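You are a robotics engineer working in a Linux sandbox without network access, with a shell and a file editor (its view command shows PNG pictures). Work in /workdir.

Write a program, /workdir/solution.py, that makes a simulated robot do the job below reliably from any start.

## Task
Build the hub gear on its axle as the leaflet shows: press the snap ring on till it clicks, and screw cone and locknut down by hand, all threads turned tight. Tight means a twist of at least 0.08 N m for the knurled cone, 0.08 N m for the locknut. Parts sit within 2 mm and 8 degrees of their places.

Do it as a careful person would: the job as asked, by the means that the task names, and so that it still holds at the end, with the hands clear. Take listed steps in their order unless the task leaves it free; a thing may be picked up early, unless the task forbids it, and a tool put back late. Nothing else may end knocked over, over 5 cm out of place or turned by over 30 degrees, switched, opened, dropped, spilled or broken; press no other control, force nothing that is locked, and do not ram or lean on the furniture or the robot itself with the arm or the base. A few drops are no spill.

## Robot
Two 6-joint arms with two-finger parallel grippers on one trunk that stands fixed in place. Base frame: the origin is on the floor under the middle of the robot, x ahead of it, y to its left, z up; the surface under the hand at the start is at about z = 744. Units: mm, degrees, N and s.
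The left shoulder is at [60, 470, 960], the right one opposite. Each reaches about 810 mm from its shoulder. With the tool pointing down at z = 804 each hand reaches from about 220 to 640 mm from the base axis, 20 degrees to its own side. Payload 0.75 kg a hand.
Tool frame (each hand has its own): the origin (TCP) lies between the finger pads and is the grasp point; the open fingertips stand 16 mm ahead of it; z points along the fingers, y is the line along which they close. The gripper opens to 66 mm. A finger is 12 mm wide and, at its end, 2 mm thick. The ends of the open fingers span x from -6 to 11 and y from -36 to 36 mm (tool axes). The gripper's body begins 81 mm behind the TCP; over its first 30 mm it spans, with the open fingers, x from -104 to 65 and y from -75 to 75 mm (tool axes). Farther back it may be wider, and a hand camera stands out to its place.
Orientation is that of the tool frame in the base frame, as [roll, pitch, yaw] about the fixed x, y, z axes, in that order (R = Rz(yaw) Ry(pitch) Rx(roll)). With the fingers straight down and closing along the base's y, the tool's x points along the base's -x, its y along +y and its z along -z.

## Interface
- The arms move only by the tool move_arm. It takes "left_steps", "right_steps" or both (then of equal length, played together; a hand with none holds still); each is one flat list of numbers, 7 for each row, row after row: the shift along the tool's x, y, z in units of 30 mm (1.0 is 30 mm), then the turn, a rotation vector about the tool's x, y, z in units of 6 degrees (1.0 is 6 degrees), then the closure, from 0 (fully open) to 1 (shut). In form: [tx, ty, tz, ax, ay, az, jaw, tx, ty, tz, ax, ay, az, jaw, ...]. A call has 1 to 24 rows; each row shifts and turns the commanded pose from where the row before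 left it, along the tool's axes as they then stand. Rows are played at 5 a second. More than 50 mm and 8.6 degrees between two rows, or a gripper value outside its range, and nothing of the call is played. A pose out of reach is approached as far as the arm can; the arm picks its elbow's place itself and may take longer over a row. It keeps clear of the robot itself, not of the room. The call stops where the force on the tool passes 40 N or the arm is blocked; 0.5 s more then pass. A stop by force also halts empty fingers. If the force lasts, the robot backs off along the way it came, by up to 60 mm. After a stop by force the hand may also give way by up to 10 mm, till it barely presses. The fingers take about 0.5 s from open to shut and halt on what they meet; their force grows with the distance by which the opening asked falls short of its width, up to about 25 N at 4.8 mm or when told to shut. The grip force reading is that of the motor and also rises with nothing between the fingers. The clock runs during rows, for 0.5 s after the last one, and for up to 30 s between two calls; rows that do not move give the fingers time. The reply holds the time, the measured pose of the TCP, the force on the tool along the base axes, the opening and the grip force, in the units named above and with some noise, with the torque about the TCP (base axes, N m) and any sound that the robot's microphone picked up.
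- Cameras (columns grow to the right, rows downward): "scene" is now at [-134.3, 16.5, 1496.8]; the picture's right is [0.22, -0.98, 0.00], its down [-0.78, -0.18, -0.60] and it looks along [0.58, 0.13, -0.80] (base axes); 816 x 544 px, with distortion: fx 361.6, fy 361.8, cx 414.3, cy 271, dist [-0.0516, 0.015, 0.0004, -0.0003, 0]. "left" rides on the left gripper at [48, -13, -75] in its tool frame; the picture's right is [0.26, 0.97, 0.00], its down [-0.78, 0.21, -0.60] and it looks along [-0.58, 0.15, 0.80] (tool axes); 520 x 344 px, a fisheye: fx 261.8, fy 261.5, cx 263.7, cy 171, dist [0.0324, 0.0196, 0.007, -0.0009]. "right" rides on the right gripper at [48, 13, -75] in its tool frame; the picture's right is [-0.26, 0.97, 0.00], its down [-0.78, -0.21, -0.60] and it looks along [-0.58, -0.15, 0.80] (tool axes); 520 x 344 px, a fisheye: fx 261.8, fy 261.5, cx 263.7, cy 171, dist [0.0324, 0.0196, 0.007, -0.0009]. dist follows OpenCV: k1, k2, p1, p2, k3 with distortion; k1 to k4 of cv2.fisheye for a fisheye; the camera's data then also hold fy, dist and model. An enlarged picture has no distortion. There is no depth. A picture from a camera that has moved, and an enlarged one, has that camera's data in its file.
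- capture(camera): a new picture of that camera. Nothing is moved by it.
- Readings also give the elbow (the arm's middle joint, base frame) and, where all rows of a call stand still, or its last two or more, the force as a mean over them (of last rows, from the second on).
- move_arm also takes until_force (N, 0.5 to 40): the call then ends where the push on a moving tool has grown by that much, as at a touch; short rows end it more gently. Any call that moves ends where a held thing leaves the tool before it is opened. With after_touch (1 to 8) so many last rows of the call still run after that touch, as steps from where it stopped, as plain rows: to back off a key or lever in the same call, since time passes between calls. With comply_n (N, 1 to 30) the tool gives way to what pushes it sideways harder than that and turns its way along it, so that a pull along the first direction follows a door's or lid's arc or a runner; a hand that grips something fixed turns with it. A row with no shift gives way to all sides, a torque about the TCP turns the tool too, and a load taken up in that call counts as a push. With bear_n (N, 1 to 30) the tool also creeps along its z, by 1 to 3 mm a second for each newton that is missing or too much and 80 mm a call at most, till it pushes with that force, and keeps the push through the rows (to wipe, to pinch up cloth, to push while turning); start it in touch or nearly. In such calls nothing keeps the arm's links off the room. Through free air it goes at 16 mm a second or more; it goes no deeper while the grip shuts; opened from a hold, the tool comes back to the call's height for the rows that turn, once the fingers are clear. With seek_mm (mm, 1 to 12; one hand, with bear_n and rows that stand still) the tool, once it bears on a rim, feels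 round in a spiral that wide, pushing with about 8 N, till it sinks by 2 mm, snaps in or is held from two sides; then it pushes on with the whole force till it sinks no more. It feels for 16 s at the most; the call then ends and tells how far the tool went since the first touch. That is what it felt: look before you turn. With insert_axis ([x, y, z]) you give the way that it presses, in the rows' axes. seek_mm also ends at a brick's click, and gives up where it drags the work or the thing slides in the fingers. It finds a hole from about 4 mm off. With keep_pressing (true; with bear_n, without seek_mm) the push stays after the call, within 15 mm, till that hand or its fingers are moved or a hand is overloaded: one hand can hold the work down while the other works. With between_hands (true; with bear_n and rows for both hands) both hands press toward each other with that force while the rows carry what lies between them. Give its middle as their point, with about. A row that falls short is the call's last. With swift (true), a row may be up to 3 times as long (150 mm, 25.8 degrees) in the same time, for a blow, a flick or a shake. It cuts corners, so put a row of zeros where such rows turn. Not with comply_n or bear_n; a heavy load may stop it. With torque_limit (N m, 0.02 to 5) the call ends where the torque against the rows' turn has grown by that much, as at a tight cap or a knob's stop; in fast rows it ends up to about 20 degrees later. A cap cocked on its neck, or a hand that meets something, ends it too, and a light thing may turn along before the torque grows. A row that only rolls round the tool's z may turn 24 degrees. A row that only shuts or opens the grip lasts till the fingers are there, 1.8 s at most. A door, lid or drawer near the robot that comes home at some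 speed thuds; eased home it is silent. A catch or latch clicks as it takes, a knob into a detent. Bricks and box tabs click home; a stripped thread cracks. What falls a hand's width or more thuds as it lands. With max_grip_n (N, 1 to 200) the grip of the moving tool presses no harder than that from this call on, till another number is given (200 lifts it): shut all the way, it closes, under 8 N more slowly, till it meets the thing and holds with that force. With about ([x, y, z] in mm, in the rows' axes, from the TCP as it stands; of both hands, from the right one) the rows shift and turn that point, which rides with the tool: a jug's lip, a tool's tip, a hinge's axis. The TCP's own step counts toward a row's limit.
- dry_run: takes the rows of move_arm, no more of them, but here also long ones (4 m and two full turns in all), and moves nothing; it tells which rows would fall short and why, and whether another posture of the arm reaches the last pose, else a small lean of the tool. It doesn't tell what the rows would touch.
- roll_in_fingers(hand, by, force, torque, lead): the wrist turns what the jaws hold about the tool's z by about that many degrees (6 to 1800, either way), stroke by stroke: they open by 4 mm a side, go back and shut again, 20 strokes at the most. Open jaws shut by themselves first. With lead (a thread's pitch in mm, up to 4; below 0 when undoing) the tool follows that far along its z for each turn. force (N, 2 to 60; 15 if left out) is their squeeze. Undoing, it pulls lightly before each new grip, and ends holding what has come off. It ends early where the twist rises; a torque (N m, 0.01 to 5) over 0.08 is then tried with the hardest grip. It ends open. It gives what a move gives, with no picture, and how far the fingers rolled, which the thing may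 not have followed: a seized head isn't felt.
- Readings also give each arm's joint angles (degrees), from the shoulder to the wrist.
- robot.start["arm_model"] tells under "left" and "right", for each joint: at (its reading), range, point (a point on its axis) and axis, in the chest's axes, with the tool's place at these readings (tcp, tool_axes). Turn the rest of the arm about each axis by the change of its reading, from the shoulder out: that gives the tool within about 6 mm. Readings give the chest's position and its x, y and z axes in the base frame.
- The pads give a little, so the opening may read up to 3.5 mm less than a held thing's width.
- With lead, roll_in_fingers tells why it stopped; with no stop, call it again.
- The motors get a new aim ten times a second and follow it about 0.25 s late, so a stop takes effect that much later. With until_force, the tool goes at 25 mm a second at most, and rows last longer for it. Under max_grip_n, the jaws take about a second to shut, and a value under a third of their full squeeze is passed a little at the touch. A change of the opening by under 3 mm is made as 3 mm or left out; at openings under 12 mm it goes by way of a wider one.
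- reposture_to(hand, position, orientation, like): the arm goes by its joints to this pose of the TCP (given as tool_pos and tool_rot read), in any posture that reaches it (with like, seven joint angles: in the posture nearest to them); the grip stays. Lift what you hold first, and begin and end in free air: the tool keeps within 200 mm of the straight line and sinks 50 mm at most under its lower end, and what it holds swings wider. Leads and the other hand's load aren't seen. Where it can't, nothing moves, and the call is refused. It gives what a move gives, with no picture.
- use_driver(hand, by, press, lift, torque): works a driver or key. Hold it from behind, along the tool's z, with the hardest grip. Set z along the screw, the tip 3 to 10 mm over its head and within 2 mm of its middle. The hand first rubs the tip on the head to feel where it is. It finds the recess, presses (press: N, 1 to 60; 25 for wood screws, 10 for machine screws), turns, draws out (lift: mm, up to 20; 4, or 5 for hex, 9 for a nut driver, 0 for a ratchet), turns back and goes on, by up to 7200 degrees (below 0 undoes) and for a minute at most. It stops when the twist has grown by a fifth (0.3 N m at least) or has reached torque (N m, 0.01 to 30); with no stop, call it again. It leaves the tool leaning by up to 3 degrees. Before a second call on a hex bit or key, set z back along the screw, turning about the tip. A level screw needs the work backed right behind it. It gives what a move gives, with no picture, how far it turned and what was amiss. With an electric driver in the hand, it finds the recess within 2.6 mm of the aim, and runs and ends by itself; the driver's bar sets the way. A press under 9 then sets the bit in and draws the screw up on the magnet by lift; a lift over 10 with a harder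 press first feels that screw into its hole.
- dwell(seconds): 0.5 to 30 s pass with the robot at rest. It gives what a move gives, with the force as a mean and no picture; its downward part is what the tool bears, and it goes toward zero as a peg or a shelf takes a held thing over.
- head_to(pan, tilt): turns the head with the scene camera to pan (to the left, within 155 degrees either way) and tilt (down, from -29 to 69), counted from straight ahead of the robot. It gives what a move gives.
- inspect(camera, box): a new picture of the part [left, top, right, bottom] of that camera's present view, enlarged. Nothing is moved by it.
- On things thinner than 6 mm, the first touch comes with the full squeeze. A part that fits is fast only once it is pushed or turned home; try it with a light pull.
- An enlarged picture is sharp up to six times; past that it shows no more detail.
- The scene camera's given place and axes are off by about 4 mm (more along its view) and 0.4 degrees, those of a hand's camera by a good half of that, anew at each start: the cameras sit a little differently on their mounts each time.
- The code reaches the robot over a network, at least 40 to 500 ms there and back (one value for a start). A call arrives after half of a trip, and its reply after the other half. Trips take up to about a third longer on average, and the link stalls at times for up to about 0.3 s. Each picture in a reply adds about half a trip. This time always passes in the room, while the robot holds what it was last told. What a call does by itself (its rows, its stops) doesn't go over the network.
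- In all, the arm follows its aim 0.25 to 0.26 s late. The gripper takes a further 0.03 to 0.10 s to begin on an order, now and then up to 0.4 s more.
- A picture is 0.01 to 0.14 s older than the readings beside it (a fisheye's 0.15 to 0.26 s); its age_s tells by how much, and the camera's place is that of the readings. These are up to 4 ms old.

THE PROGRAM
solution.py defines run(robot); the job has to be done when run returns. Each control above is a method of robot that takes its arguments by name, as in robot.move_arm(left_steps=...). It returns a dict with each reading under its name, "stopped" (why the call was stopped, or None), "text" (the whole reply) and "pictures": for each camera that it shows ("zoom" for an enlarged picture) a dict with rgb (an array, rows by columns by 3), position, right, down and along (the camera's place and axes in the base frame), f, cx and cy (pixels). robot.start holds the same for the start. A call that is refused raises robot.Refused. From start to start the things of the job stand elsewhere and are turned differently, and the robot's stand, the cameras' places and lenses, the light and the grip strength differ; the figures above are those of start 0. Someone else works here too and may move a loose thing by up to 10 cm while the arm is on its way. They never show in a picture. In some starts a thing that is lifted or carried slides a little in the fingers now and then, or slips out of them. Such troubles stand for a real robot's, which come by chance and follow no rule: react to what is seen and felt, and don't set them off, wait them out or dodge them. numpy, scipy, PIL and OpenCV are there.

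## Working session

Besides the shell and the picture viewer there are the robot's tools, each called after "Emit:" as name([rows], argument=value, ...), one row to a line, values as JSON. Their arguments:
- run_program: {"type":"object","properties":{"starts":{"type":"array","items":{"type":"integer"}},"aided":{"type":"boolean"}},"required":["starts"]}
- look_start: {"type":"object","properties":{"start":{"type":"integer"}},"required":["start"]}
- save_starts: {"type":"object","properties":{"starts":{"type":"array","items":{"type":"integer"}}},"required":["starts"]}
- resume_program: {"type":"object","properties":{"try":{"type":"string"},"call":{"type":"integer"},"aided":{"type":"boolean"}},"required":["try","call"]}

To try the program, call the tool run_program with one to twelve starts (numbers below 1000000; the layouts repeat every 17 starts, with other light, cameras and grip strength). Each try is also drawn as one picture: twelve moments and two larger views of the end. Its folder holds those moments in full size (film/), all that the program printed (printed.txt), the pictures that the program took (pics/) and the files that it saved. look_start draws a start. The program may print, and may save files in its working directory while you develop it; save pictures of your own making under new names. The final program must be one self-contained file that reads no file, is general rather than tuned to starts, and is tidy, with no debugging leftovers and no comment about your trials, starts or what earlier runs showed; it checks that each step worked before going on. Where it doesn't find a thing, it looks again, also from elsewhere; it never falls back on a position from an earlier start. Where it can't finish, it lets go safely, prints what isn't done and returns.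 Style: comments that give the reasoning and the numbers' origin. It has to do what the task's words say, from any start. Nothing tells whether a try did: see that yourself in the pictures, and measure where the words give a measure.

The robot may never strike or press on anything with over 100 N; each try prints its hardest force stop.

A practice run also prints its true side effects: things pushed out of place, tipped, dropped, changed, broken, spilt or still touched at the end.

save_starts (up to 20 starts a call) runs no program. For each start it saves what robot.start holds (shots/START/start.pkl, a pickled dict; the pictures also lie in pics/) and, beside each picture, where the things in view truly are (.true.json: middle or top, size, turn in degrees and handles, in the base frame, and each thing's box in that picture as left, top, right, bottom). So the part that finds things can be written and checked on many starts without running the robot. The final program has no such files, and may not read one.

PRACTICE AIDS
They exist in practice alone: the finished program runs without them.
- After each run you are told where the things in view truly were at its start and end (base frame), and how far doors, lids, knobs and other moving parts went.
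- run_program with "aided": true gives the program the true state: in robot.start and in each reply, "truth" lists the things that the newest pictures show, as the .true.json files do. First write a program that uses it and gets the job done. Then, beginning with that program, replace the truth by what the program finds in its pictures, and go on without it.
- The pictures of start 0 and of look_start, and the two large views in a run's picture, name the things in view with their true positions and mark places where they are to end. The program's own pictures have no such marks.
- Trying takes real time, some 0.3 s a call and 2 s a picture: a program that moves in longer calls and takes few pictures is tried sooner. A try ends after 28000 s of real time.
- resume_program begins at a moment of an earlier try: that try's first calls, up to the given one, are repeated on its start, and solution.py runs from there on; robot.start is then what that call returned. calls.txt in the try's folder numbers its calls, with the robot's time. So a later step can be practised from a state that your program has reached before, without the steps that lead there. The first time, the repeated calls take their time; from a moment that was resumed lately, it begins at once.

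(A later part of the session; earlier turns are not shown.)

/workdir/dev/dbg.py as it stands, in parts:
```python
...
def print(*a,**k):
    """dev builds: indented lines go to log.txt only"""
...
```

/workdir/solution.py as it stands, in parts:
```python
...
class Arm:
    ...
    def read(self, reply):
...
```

```bash
cd /workdir; cat src/55_finding.py; cat dev/dbg.py
```

```text
# ---------------------------------------------------------------------------------------------
# Finding things. Colour says where a thing might be; its edges decide whether it is there.
# ---------------------------------------------------------------------------------------------

# Log ratios red/green and green/blue, and log brightness, all relative to the mat, so that the
# light and the camera's cast drop out: mean and spread, measured on the kit.
TONES = {"mat": ((0, 0, -0.15), (0.06, 0.09, 0.35)), "steel": ((-0.2, -0.26, 0.3), (0.07, 0.09, 0.35)),
         "black": ((-0.19, -0.29, -1.1), (0.13, 0.17, 0.4)), "blue": ((-0.6, -0.65, -0.4), (0.2, 0.2, 0.5)),
         "brass": ((0, 0.6, 0), (0.12, 0.3, 0.45)), "bronze": ((0.35, 0.55, -0.25), (0.14, 0.3, 0.4))}


def level_grid(frame, xs, ys, z, step):
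    x, y = np.meshgrid(np.arange(*xs, step), np.arange(*ys, step), indexing="ij")
    return apply(frame, np.stack([x, y, 0 * x + z], -1))


def tone_maps(view, axle):
    """For each tone, how likely each pixel of a wide view is to have it."""
    pixels = view.project(level_grid(axle, *MAT, 0, 4).reshape(-1, 3))
    pixels = pixels[view.inside(pixels)]
    if len(pixels) < 50:
        return None
    rgb = cv2.GaussianBlur(view.rgb, (0, 0), 1.0) + 6
    colours = view.sample(pixels, rgb)
    brown = colours[(colours[:, 0] > 1.1 * colours[:, 1]) & (colours[:, 1] > 1.15 * colours[:, 2])]
    if len(brown) < 50:
        return None
    d = np.log(rgb / np.median(brown, 0))
    features = np.dstack([d[..., 0] - d[..., 1], d[..., 1] - d[..., 2], d.mean(2)])
    likes = {name: np.exp(-0.5 * (((features - mean) / scatter) ** 2).sum(2)).astype(np.float32)
             for name, (mean, scatter) in TONES.items()}
    total = sum(likes.values()) + 0.01
    return {name: like / total for name, like in likes.items()}


def find_axle(view):
    """The axle stand is the teal plate that has the bare axle on it and brown mat around it."""
    r, g, b = np.moveaxis(np.log(cv2.GaussianBlur(view.rgb, (0, 0), 1.5) + 6), 2, 0)
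    _, _, stats, middles = cv2.connectedComponentsWithStats(((g - r > 0.2) & (b - r > 0.35)).astype(np.uint8))
    best = (0.45, None)
    for area, middle in zip(stats[1:, cv2.CC_STAT_AREA], middles[1:]):
        point = view.on_level(middle, TABLE)
        if not 600 < area / view.scale(point) ** 2 < 12000:
            continue
        around = view.project([point + polar(65, a) for a in range(0, 360, 10)])
        red, green, _ = np.median(view.sample(around, view.rgb), 0)
        if red > 1.08 * green:
            T = slide(view, AXLE, [pose(point, rot_z(a)) for a in range(-40, 41, 4)], 25, shrink=1)
            T[:3, 3] = view.on_level(view.project(T[:3, 3]), TABLE)
            T = refine([(view, ())], AXLE, T, spread(10, 0.3, 4, 0.01), reaches=(3, 2, 2)).T
            score = agreement(view, AXLE, T)
            if score > best[0]:
                best = (score, pose(T[:3, 3], rot_z(yaw_of(T))))
    return best[1]


def resting_poses(kind, point, axle, doubt):
    """The ways in which a part can rest near a point: on the mat, on its peg, or leaning on a peg."""
    poses = [pose([point[0], point[1], axle[2, 3]])]
    for owner, x, y, radius, seat, _, _ in PEGS:
        peg = apply(axle, [x, y, 0])
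        way = poses[0][:3, 3] - peg
        if owner is kind and norm(way) < doubt + 8 + 1.5 * seat:
            poses.append(pose(peg + seat * UP))
        if radius - doubt < norm(way) < radius + kind.radius + doubt and kind not in SLIM:
            lean = min(math.atan2(seat, norm(way) - radius + kind.radius) / DEG, 25)
            poses.append(turned(poses[0], lean * np.cross(UP, unit(way)), poses[0][:3, 3] + kind.radius * unit(way)))
    return poses


def can_rest(kind, T, axle):
    """A part that lies level is either centred on its peg or clear of all pegs."""
    on_peg, through_peg = False, False
    for owner, x, y, radius, seat, _, _ in PEGS:
        way = T[:3, 3] - apply(axle, [x, y, 0])
        on_peg |= owner is kind and norm(way[:2]) < 4
        through_peg |= norm(way[:2]) < radius + 0.4 * kind.radius
    return lean_of(T) > 4 or (on_peg if T[2, 3] > axle[2, 3] + 2.5 else not through_peg)


def yawed(kind, poses, step=1.5):
    """Each of the poses in so many yaws that the part's rim moves by about `step` mm between them."""
    count = max(4, round(kind.period * DEG * kind.radius / step)) if kind.period else 1
    return [T @ pose(rotation=rot_z(k * kind.period / count)) for T in poses for k in range(count)]


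def twists(kind, T, span, step=0.6):
    """T in yaws up to a span to either side, the part's rim moving by `step` mm between them."""
    angle = step / kind.radius / DEG
    count = round(min(span, kind.period / 2) / angle)
    return [T @ pose(rotation=rot_z(k * angle)) for k in sorted(range(-count, count + 1), key=abs)]


def lock_on(view, shape, guesses, reach, hiders, prior, place=None):
    """The pose of a shape in a close-up, first coarsely, then finely. The prior draws it toward the
    place where it is expected, or else toward the best guess."""
    T = slide(view, shape, guesses, reach, hiders, shrink=max(2, round(view.scale(guesses[0][:3, 3]) / 4)))
    expected = T if place is None else pose(place[:3, 3], T[:3, :3])
    return refine([(view, hiders)], shape, T, prior, expected, reaches=(7, 5, 4, 3, 2, 2)).T


def likeliest(view, shape, T, rivals, hiders):
    """T, unless a rival pose fits clearly better. Points that fall within a third of a mm count as
    one, or a pose would win by piling its edges up on one edge of the picture."""
    def merit(other):
        scores, pixels = matches(view, shape, other, hiders)
        apart = np.linalg.norm(pixels[:, None] - pixels, axis=2) / view.scale(T[:3, 3])
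        return ((scores - CHANCE) / np.exp(-(3 * apart) ** 2).sum(1)).sum()

    rival = max(rivals, key=merit)
    return rival if merit(rival) > 1.15 * merit(T) + 3 else T


def by_lugs(view, kind, T, hiders):
    """The sprocket's 13 teeth look alike; only its lugs tell which is which."""
    turns = [T @ pose(rotation=rot_z(k * 360 / 13)) for k in range(13 if kind is SPROCKET else 1)]
    return max(turns, key=lambda T: evidence(view, kind.shape, T, hiders))


def ring_filter(inner, outer):
    """Responds with 1 to a ring of one tone whose hole and surroundings have other tones."""
    r = np.hypot(*np.mgrid[-1:1:(2 * int(outer + 6) + 1) * 1j, -1:1:(2 * int(outer + 6) + 1) * 1j]) * int(outer + 6)
    ring, rest = (r >= inner) & (r <= outer), ((r > outer + 2.5) & (r < outer + 6)) | (r < inner - 3)
    return (ring / ring.sum() - rest / rest.sum()).astype(np.float32)


def spot(view, axle, kinds, hiders=()):
    """Candidates for parts of these kinds in a wide view, as (merit, kind, pose)."""
    tones, found = tone_maps(view, axle), []
    if tones is None:
        return found
    shrink = max(1, round(view.scale(view.on_level(view.size / 2, TABLE)) / 2.5))
    for kind in kinds:
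        inner, outer, z = kind.face
        grid = level_grid(axle, *(np.add(span, (-50, 50)) for span in MAT), z + 3, 1.0)
        pixels = view.project(grid)
        # A glint can wash out a part's own tone; it is then at least unlike the mat.
        top = view.sample(pixels, np.maximum(tones[kind.tone], 0.4 * (1 - tones["mat"])))[..., 0] * view.inside(pixels, 0)
        response = cv2.filter2D(top, -1, ring_filter(inner, outer), borderType=cv2.BORDER_CONSTANT)
        response *= view.inside(pixels, 0.8 * outer * view.scale(axle[:3, 3]))
        for _ in range(12 if kind is PIN else kind.count + 3):
            cell = np.unravel_index(response.argmax(), response.shape)
            colour = float(response[cell])
            if colour < 0.2:
                break
            cv2.circle(response, (int(cell[1]), int(cell[0])), int(outer + 4), 0, -1)
            T = locate(view, kind, view.on_level(pixels[cell], axle[2, 3] + z), axle, hiders, 5, shrink)
            found.append((agreement(view, kind.shape, T, hiders) + 0.4 * colour, kind, T))
    return found


def locate(view, kind, point, axle, hiders, doubt, shrink):
    """The best pose of a part that rests within `doubt` mm of a point."""
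    best = (-1.0, pose(point))
    for rest in resting_poses(kind, point, axle, doubt):
        T = slide(view, kind.shape, yawed(kind, [rest], 2.5), doubt, hiders, shrink=shrink)
        T = slide(view, kind.shape, twists(kind, T, 1.3 / kind.radius / DEG), 1.5, hiders, shrink=shrink)
        T[:3, 3] = view.on_level(view.project(T[:3, 3]), rest[2, 3])
        flat = lean_of(rest) < 1
        T = refine([(view, hiders)], kind.shape, T, spread(3, 0.2 if kind in SLIM else 1 if flat else 4, 8, 0.5 if flat else 1),
                   reaches=np.array([3, 2, 1.5]) * shrink).T
        T = by_lugs(view, kind, T, hiders)
        score = agreement(view, kind.shape, T, hiders) - 0.2 * (not can_rest(kind, T, axle))
        if score > best[0]:
            best = (score, T)
    return best[1]


def settled(kind, R, point, floor):
    """The pose of a part in an attitude, with its middle over a point, resting on a level."""
    T = pose(rotation=R)
    return shifted(T, np.append((point - kind.middle(T))[:2], floor - kind.lowest(T)))


def second_best(scores):
    """One picture can deceive, so of several views it takes two to show a thing."""
    return np.sort(scores, 0)[-min(len(scores), 2)]


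def bar_contrast(view, hiders, grid, step, yaws):
    """For each yaw and each point of a level grid, how much bluer a pin's footprint is there than
    all that lies around it (a log ratio)."""
    pixels, free = view.project(grid), np.ones(grid.shape[:2], bool)
    for shape, place, grow in hiders:
        back = inverse(place)
        free &= ~shape.hides(apply(back, grid.reshape(-1, 3)), apply(back, view.camera[:3, 3]), grow).reshape(free.shape)
    blue = cv2.GaussianBlur(np.log(view.sample(pixels, view.rgb)[..., 2] + 10), (0, 0), 1.1 / step)
    contrasts = []
    for yaw in yaws:
        on, off = (np.array([np.roll(blue, (rot_z(yaw)[:2, :2] @ place / step).round().astype(int), (0, 1)) for place in places])
                   for places in ([(u, 0) for u in (-7, -2.4, 2.4, 7)], [*rectangle(6, 5), (13, 0), (-13, 0)]))
        contrasts.append((on.mean(0) + on.min(0) - off.mean(0) - off.max(0)) / 2 * (free & view.inside(pixels)))
    return contrasts


def lying_pin(sights, point, floors, doubt, step=0.4):
    """A lying pin mirrors the lamps in stripes that mislead the edges, but it shows as a bar of a
    contrast of 0.6 to 0.9. Its end toward the robot counts as its top, the easier way to stand it up."""
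    best, yaws = (0.0, pose(point)), np.arange(0, 180, 12 * step)
    for floor in floors:
        middle = np.append(point[:2], floor + PIN.radius)
        grid = level_grid(pose(middle), *[(-doubt - 15, doubt + 15)] * 2, 0, step)
        contrast = second_best([bar_contrast(*sight, grid, step, yaws) for sight in sights])
        contrast *= np.linalg.norm(grid - middle, axis=2) < doubt
        k, *cell = np.unravel_index(contrast.argmax(), contrast.shape)
        if contrast.max() > best[0]:
            way = min((shoulder - point for shoulder in SHOULDERS.values()), key=norm)
            yaw = yaws[k] + 90 * np.sign(polar(1, yaws[k]) @ way)
            best = (float(contrast.max()), settled(PIN, rot_z(yaw) @ ON_SIDE, grid[tuple(cell)], floor))
    return best


def fallen_poses(view, hiders, kind, point, floors, doubt):
    """The likeliest poses of a part that has come down near a point: level, leaning any way, or toppled."""
    leans = [np.eye(3)] + [rot(lean * polar(1, a)) for lean in (13, 26, 39) for a in range(0, 360, 45)]
    shrink, found = max(2, round(view.scale(point) / 2.5)), []

    def fit(guesses, reach):
        T = slide(view, kind.shape, guesses, reach, hiders, shrink=shrink)
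        T[:3, 3] = view.on_level(view.project(T[:3, 3]), guesses[0][2, 3])
        return refine([(view, hiders)], kind.shape, T, spread(3, 5, 8, 3), reaches=(10, 8, 6, 4, 3, 2)).T

    for floor in floors:
        # The larger parts are nearly round, so a few yaws find them; all are tried on the best poses.
        groups = [yawed(kind, [settled(kind, R, point, floor)], 2.5)[:6 if kind.radius > 9 else None] for R in leans]
        groups += [[settled(kind, rot_z(a) @ R, point, floor) for a in range(0, 360, 10)] for R in kind.falls]
        found += [fit(guesses, doubt) for guesses in groups]
    found.sort(key=lambda T: -evidence(view, kind.shape, T, hiders))
    return [by_lugs(view, kind, fit([T] + yawed(kind, [T], 1), 1), hiders) for T in found[:6]]


def triangulate(sights, first, shape, T):
    """A pose that was seen in one view, moved along the line of sight to where the others see it."""
    ray = unit(T[:3, 3] - first.camera[:3, 3])
    poses = [slide(view, shape, [shifted(T, depth * ray) for depth in range(-14, 15, 2)], 1.5, hiders, shrink=3)
             for view, hiders in sights if view is not first]
    return [refine(sights, shape, other, spread(3, 8, 8), reaches=(10, 8, 6, 4, 3)).T for other in poses] or [T]


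def support(view, hiders, shape, T):
    """The evidence for a pose, and its agreement if hidden edges count as matched by chance. Two
    views disagree by some tenths of a mm, so the pose may shift by that."""
    T = refine([(view, hiders)], shape, T, spread(0.5, 1, 1), reaches=(4, 3, 2)).T
    total = evidence(view, shape, T, hiders)
    return total, CHANCE + total / len(view.visible(shape, T)[0])


def locate_fallen(sights, kind, point, floors, doubt, fits=lambda T: True):
    """The best pose of a fallen part in one or more (view, hiders) pairs, among those that fit in
    where they are. Returns its evidence, its agreement (0 if there is none) and the pose."""
    found = []
    levels = np.linspace(min(floors) + 3, max(floors) - 3, int(np.ptp(floors) / 13) + 1) if len(floors) > 1 else floors
    for first, hiders in sights[:2]:
        for guess in fallen_poses(first, hiders, kind, point, levels, doubt):
            for T in triangulate(sights, first, kind.shape, guess):
                totals, scores = zip(*(support(*sight, kind.shape, T) for sight in sights))
                found.append((sum(totals), second_best(scores), T))
    if kind is PIN:
        contrast, T = lying_pin(sights, point, floors, doubt)
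        found.append((110 * contrast * len(sights), contrast - 0.05, T))  # a pin shows about 110 edge points
    return max((f for f in found if f[1] > 0.48 and kind.lowest(f[2]) > TABLE - 8 and fits(f[2])),
               key=lambda f: f[0], default=(0.0, 0.0, None))


def changes(view, before):
    """Which pixels differ between two pictures from the same place."""
    now, then = (np.log(cv2.GaussianBlur(v.rgb, (0, 0), 1.2) + 10) for v in (view, before))
    return np.abs(now - then - np.median(now - then, (0, 1))).max(2) > 0.2


def footprint(view, points):
    """The pixels that the hull of these points covers."""
    mask = np.zeros(view.size[::-1], np.uint8)
    return cv2.fillConvexPoly(mask, cv2.convexHull(view.project(points).round().astype(np.int32)), 1) > 0


def strays(view, before, bench):
    """The places at which something has appeared that is neither mat nor a known thing, largest first."""
    tones = tone_maps(view, bench.axle)
    mask = changes(view, before) & (tones is not None and tones["mat"] < 0.5)
    things = [apply(part.T, part.kind.rims * [1.15, 1.15, 1.1]) for part in bench.known()]
    things += [apply(bench.axle, [[x, y, z] + polar(radius + 1, a) for a in range(0, 360, 30) for z in (0, max(seat, top))])
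               for _, x, y, radius, seat, _, top in PEGS]
    for points in things:
        mask &= ~footprint(view, points)
    scale = view.scale(bench.axle[:3, 3])
    mask = cv2.morphologyEx(mask.astype(np.uint8), cv2.MORPH_CLOSE, np.ones((int(3 * scale) + 1,) * 2))
    boxes = sorted(cv2.connectedComponentsWithStats(mask)[2][1:], key=lambda box: -box[4])
    return [view.on_level([x + w / 2, y + h / 2], bench.axle[2, 3] + 4) for x, y, w, h, area in boxes if area > 25 * scale ** 2]


import pickle, os, time
np.set_printoptions(suppress=True,linewidth=200,precision=2)
LOG=[]
def overlay(view,items,scale=1,gain=1.0):
    im=np.clip(view.rgb[:,:,::-1]*gain,0,255).astype(np.uint8).copy()
    if scale!=1: im=cv2.resize(im,None,fx=scale,fy=scale,interpolation=cv2.INTER_CUBIC)
    cols=[(0,255,0),(255,0,255),(0,255,255),(0,0,255),(255,255,0)]
    for i,it in enumerate(items):
        shape,T=it[:2]; others=it[2] if len(it)>2 else ()
        p,t,_=view.visible(shape,T,others)
        for u,v in view.project(p):
            if abs(u)<5000 and abs(v)<5000: cv2.circle(im,(int(round(((u+.5)*scale-.5)*16)),int(round(((v+.5)*scale-.5)*16))),12,cols[i%5],-1,cv2.LINE_AA,4)
    return im
def grid(ims,cols,w=None):
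    if w: ims=[cv2.resize(i,(w,int(w*i.shape[0]/i.shape[1])),interpolation=cv2.INTER_AREA if w<i.shape[1] else cv2.INTER_CUBIC) for i in ims]
    H=max(i.shape[0] for i in ims); W=max(i.shape[1] for i in ims)
    ims=[cv2.copyMakeBorder(i,0,H-i.shape[0],0,W-i.shape[1],0) for i in ims]
    while len(ims)%cols: ims.append(ims[0]*0)
    return np.vstack([np.hstack(ims[i:i+cols]) for i in range(0,len(ims),cols)])
def label(im,s,y=14):
    cv2.putText(im,s,(3,y),0,0.45,(0,0,0),3); cv2.putText(im,s,(3,y),0,0.45,(0,255,255),1); return im
_N=[0]
def show(name,view,items=(),text=''):
    if view is None or not os.path.exists('pics') and 'runs' not in os.getcwd(): return
    os.makedirs('dbg',exist_ok=True); _N[0]+=1
    cv2.imwrite('dbg/%03d_%s.jpg'%(_N[0],name.replace(' ','-')),label(overlay(view,items,gain=1.15),text,30),[1,88])
    return _N[0]

class Counted:
    """wraps the robot: counts calls so that checkpoints know their call number"""
    def __init__(s,r,n=0): s._r=r; s.n=n; s.start=r.start; s.Refused=r.Refused
    def __getattr__(s,name):
        f=getattr(s._r,name)
        def g(**k):
            s.n+=1; return f(**k)
        return g
class _P(pickle.Pickler):
    def persistent_id(s,o):
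        if isinstance(o,Counted): return ('robot',)
        if isinstance(o,Kind): return ('kind',o.name)
        if isinstance(o,type) and o.__name__ in globals() and globals()[o.__name__] is o and o.__module__==Kind.__module__: return ('class',o.__name__)
        if isinstance(o,Grip):
            for k in KINDS:
                for i,g in enumerate(k.grips):
                    if g is o: return ('grip',k.name,i)
def checkpoint(robot,obj,name):
    os.makedirs('ck',exist_ok=True)
    with open(f'ck/{name}.pkl','wb') as f: _P(f).dump((robot.n,robot.start['pictures'],obj))
    print(f'== checkpoint {name} call {robot.n}')
def restore(robot,path):
    class U(pickle.Unpickler):
        def persistent_load(s,p):
            if p[0]=='robot': return robot
            if p[0]=='class': return globals()[p[1]]
            k=[k for k in KINDS if k.name==p[1]][0]
            return k if p[0]=='kind' else k.grips[p[2]]
    n,pics,obj=U(open(path,'rb')).load(); robot.n=n; robot.start=dict(robot.start,pictures=pics); return obj
_print=print
def print(*a,**k):
    """dev builds: indented lines go to log.txt only"""
    if os.getcwd()!='/workdir':
        with open('log.txt','a') as f: _print(*a,**k,file=f)
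        if not (a and isinstance(a[0],str) and a[0].startswith(('Trouble','Not','Done','RESULT'))): return
        t=a[0].replace('; the commanded pose is now the measured one','').replace('Trouble: ','T: ')[:120]
        if t.startswith('T: '):
            if t in LOG or 'dropped' in t: return
            LOG.append(t)
        a=(t,)+a[1:]
    _print(*a,**k)
def dump(tag,arm,view,kind,T,hiders,truez=None):
    """keeps what is needed to redo a fit offline"""
    def nm(s):
        if s is AXLE: return 'axle'
        for k in KINDS:
            if k.shape is s: return k.name
        return ('fingers',arm.width+1.3*(arm.part is not None))
    with open('fits.pkl','ab') as f:
        pickle.dump(dict(tag=tag,png=cv2.imencode('.png',view.rgb.astype(np.uint8))[1],side=arm.side,camera=view.camera,f=view.f,centre=view.centre,kind=kind.name,T=T,hiders=[(nm(s),P,g) for s,P,g in hiders],truez=truez,tool=arm.tool,width=arm.width),f)
BEGAN=time.time()
```

```bash
cd /workdir; grep -n "\.cov\|\.info\|Fit(" solution.py; awk 'length>120 {print FILENAME": "FNR": "length": "$0}' src/*.py | grep -v "#dbg"; python3 - <<'EOF'
import ast,re
src=open('/workdir/solution.py').read()
t=ast.parse(src)
names=[]
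for n in ast.walk(t):
    if isinstance(n,(ast.FunctionDef,ast.ClassDef)): names.append(n.name)
for n in t.body:
    if isinstance(n,ast.Assign):
        for x in ast.walk(n.targets[0]):
            if isinstance(x,ast.Name): names.append(x.id)
for n in set(names):
    c=len(re.findall(r'\b'+n+r'\b',src))
    if c<2: print('unused',n)
# unused locals
for f in ast.walk(t):
    if isinstance(f,ast.FunctionDef):
        st={x.id for x in ast.walk(f) if isinstance(x,ast.Name) and isinstance(x.ctx,ast.Store)}|{a.arg for a in f.args.args}
        ld={x.id for x in ast.walk(f) if isinstance(x,ast.Name) and isinstance(x.ctx,ast.Load)}
        u=st-ld-{'_','self'}
        if u: print(f.name,u)
for a in set(re.findall(r'self\.(\w+)',src)):
    if len(re.findall(r'\.'+a+r'\b',src))<2 and a not in names: print('attr',a)
EOF
```

```text
361:        self.info = np.zeros((6, 6)) if info is None else info
362:        self.cov = np.eye(6) * 1e4 if prior is None else np.linalg.inv(self.info + prior)
382:    fit = Fit(T)
398:            return Fit(T)
409:        fit = Fit(T, float(found.mean()), int(found.sum()), info, prior)
src/20_vision.py: 62: 123:         self.barrels += [(r, z0 + z, z1 + z, apply(T, [*at, 0])[:2], 0) for r, z0, z1, at, tag in other.barrels if not tag]
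src/30_shapes.py: 77: 133:     s = Shape().circle(4.96, 12, step=0.6).circle(11.04, 0.86).barrel(11.04, 1, 8).tube(4.96, 11.04, 0.86, 8).tube(4.96, 7.53, 0, 12)
src/30_shapes.py: 95: 134:     s.circle(9.1, 0.8).circle(4.92, 0.6).tube(4.9, 9.1, 0.8, 8).tube(4.9, 21.06, 8, 12).tube(4.9, 15, 12, 22).tube(4.9, 17.25, 12, 21)
src/30_shapes.py: 101: 122:             s.line(R @ [15.09, y, 22], R @ [16, y, 22], step=0.3).line(R @ [16.97, y, 21], R @ [16.97, y, 12.5], step=0.8)
src/30_shapes.py: 113: 127:         s.line(R @ [29.2, -1.83, 3], R @ [29.2, 1.83, 3], step=0.8).line(between @ [22.67, -0.8, 3], between @ [22.67, 0.8, 3])
src/30_shapes.py: 126: 126:     return Shape().circle(17.57, 2.8).circle(20.15, 2.8).circle(17.52, 0.55).circle(20.24, 0.55).tube(17.57, 20.15, 0.55, 2.8)
src/30_shapes.py: 220: 122: CONE = Kind("knurled cone", 1, cone_shape(), 12.2, 9, 0, 6, "blue", (5.5, 11.8, 9), 3.6, all_round(24.3), falls=[ON_SIDE])
src/40_arm.py: 135: 121:         return [self.fingers(grow)] + ([] if self.part is None else [(self.part.kind.shape, self.tool @ self.held, 0.7)])
src/55_finding.py: 138: 122:         top = view.sample(pixels, np.maximum(tones[kind.tone], 0.4 * (1 - tones["mat"])))[..., 0] * view.inside(pixels, 0)
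src/55_finding.py: 160: 128:         T = refine([(view, hiders)], kind.shape, T, spread(3, 0.2 if kind in SLIM else 1 if flat else 4, 8, 0.5 if flat else 1),
src/55_finding.py: 186: 121:         free &= ~shape.hides(apply(back, grid.reshape(-1, 3)), apply(back, view.camera[:3, 3]), grow).reshape(free.shape)
src/55_finding.py: 190: 129:         on, off = (np.array([np.roll(blue, (rot_z(yaw)[:2, :2] @ place / step).round().astype(int), (0, 1)) for place in places])
src/55_finding.py: 282: 124:     things += [apply(bench.axle, [[x, y, z] + polar(radius + 1, a) for a in range(0, 360, 30) for z in (0, max(seat, top))])
src/55_finding.py: 289: 128:     return [view.on_level([x + w / 2, y + h / 2], bench.axle[2, 3] + 4) for x, y, w, h, area in boxes if area > 25 * scale ** 2]
src/60_bench.py: 20: 127:             points += [(x, side * (width / 2 + y), z) for x in np.linspace(x0, x1, int((x1 - x0) / 6) + 3) for side in (-1, 1)]
src/60_bench.py: 64: 124:         return [part] + [p for other in self.known() if other.built and other.seat.host is part for p in self.family(other)]
src/60_bench.py: 110: 132:                 least[near] = np.minimum(least[near], np.maximum(np.hypot(p[:, 0] - px, p[:, 1] - py) - r, 2 * (p[:, 2] - top) + 1))
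src/70_survey.py: 176: 132:             found.append((*locate_fallen(sights, kind, point, [*floors, *hangs], doubt, lambda T: not bench.inside(kind, T)), kind))
src/70_survey.py: 199: 122:                 hints += [(merit, kind.middle(T)) for merit, kind, T in found if merit > 0.55 and not self.taken(kind, T)]
src/70_survey.py: 209: 127:         views = [self.scene_view(apply(bench.axle, [[x + a, y + b, 5] for a, b in rectangle(*half)])) for x, y, *half in boxes]
src/75_planning.py: 68: 126:         attitudes = [rot_z(yaw) for yaw in range(0, kind.turn, 30 if kind is PAWL_KIND else 360 if kind is SNAP_RING else 60)]
src/75_planning.py: 73: 131:         seats = [Seat(None, inverse(self.bench.axle) @ settled(kind, R, point, point[2] + 10 * (kind is DRIVER and R[2, 2] < 0.9)),
src/75_planning.py: 85: 125:         return min([(np.inf, None)] + [(first.cost + rest, first) for first, rest in zip(firsts, rests)], key=lambda f: f[0])
src/80_handling.py: 57: 123:         T = likeliest(view, kind.shape, T, [lock_on(view, kind.shape, [shifted(guess, -sunk * UP) for guess in swung], 2.5,
src/80_handling.py: 112: 123:         guesses = [shifted(guess, height * UP) for guess in twists(kind, T, twist) for height in np.arange(0, span + 1, 2)]
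src/80_handling.py: 225: 123:         for attempt, aside in enumerate([0 * UP] * 2 + [polar(r, 144 * k + 40 * r) for r in (0.8, 1.5) for k in range(5)]):
src/80_handling.py: 267: 123:         part.T = pose(place[:3, 3], R) if seat.mouth else settled(part.kind, R, part.kind.middle(T), self.bench.axle[2, 3])
src/85_fastening.py: 22: 126:             path = [arm.readings_for(shifted(turned(start, a * UP, axis), bool(push) * a / 360 * PITCH * UP)) for a in angles]
unused run
can_rest {'seat'}
attr cov
```

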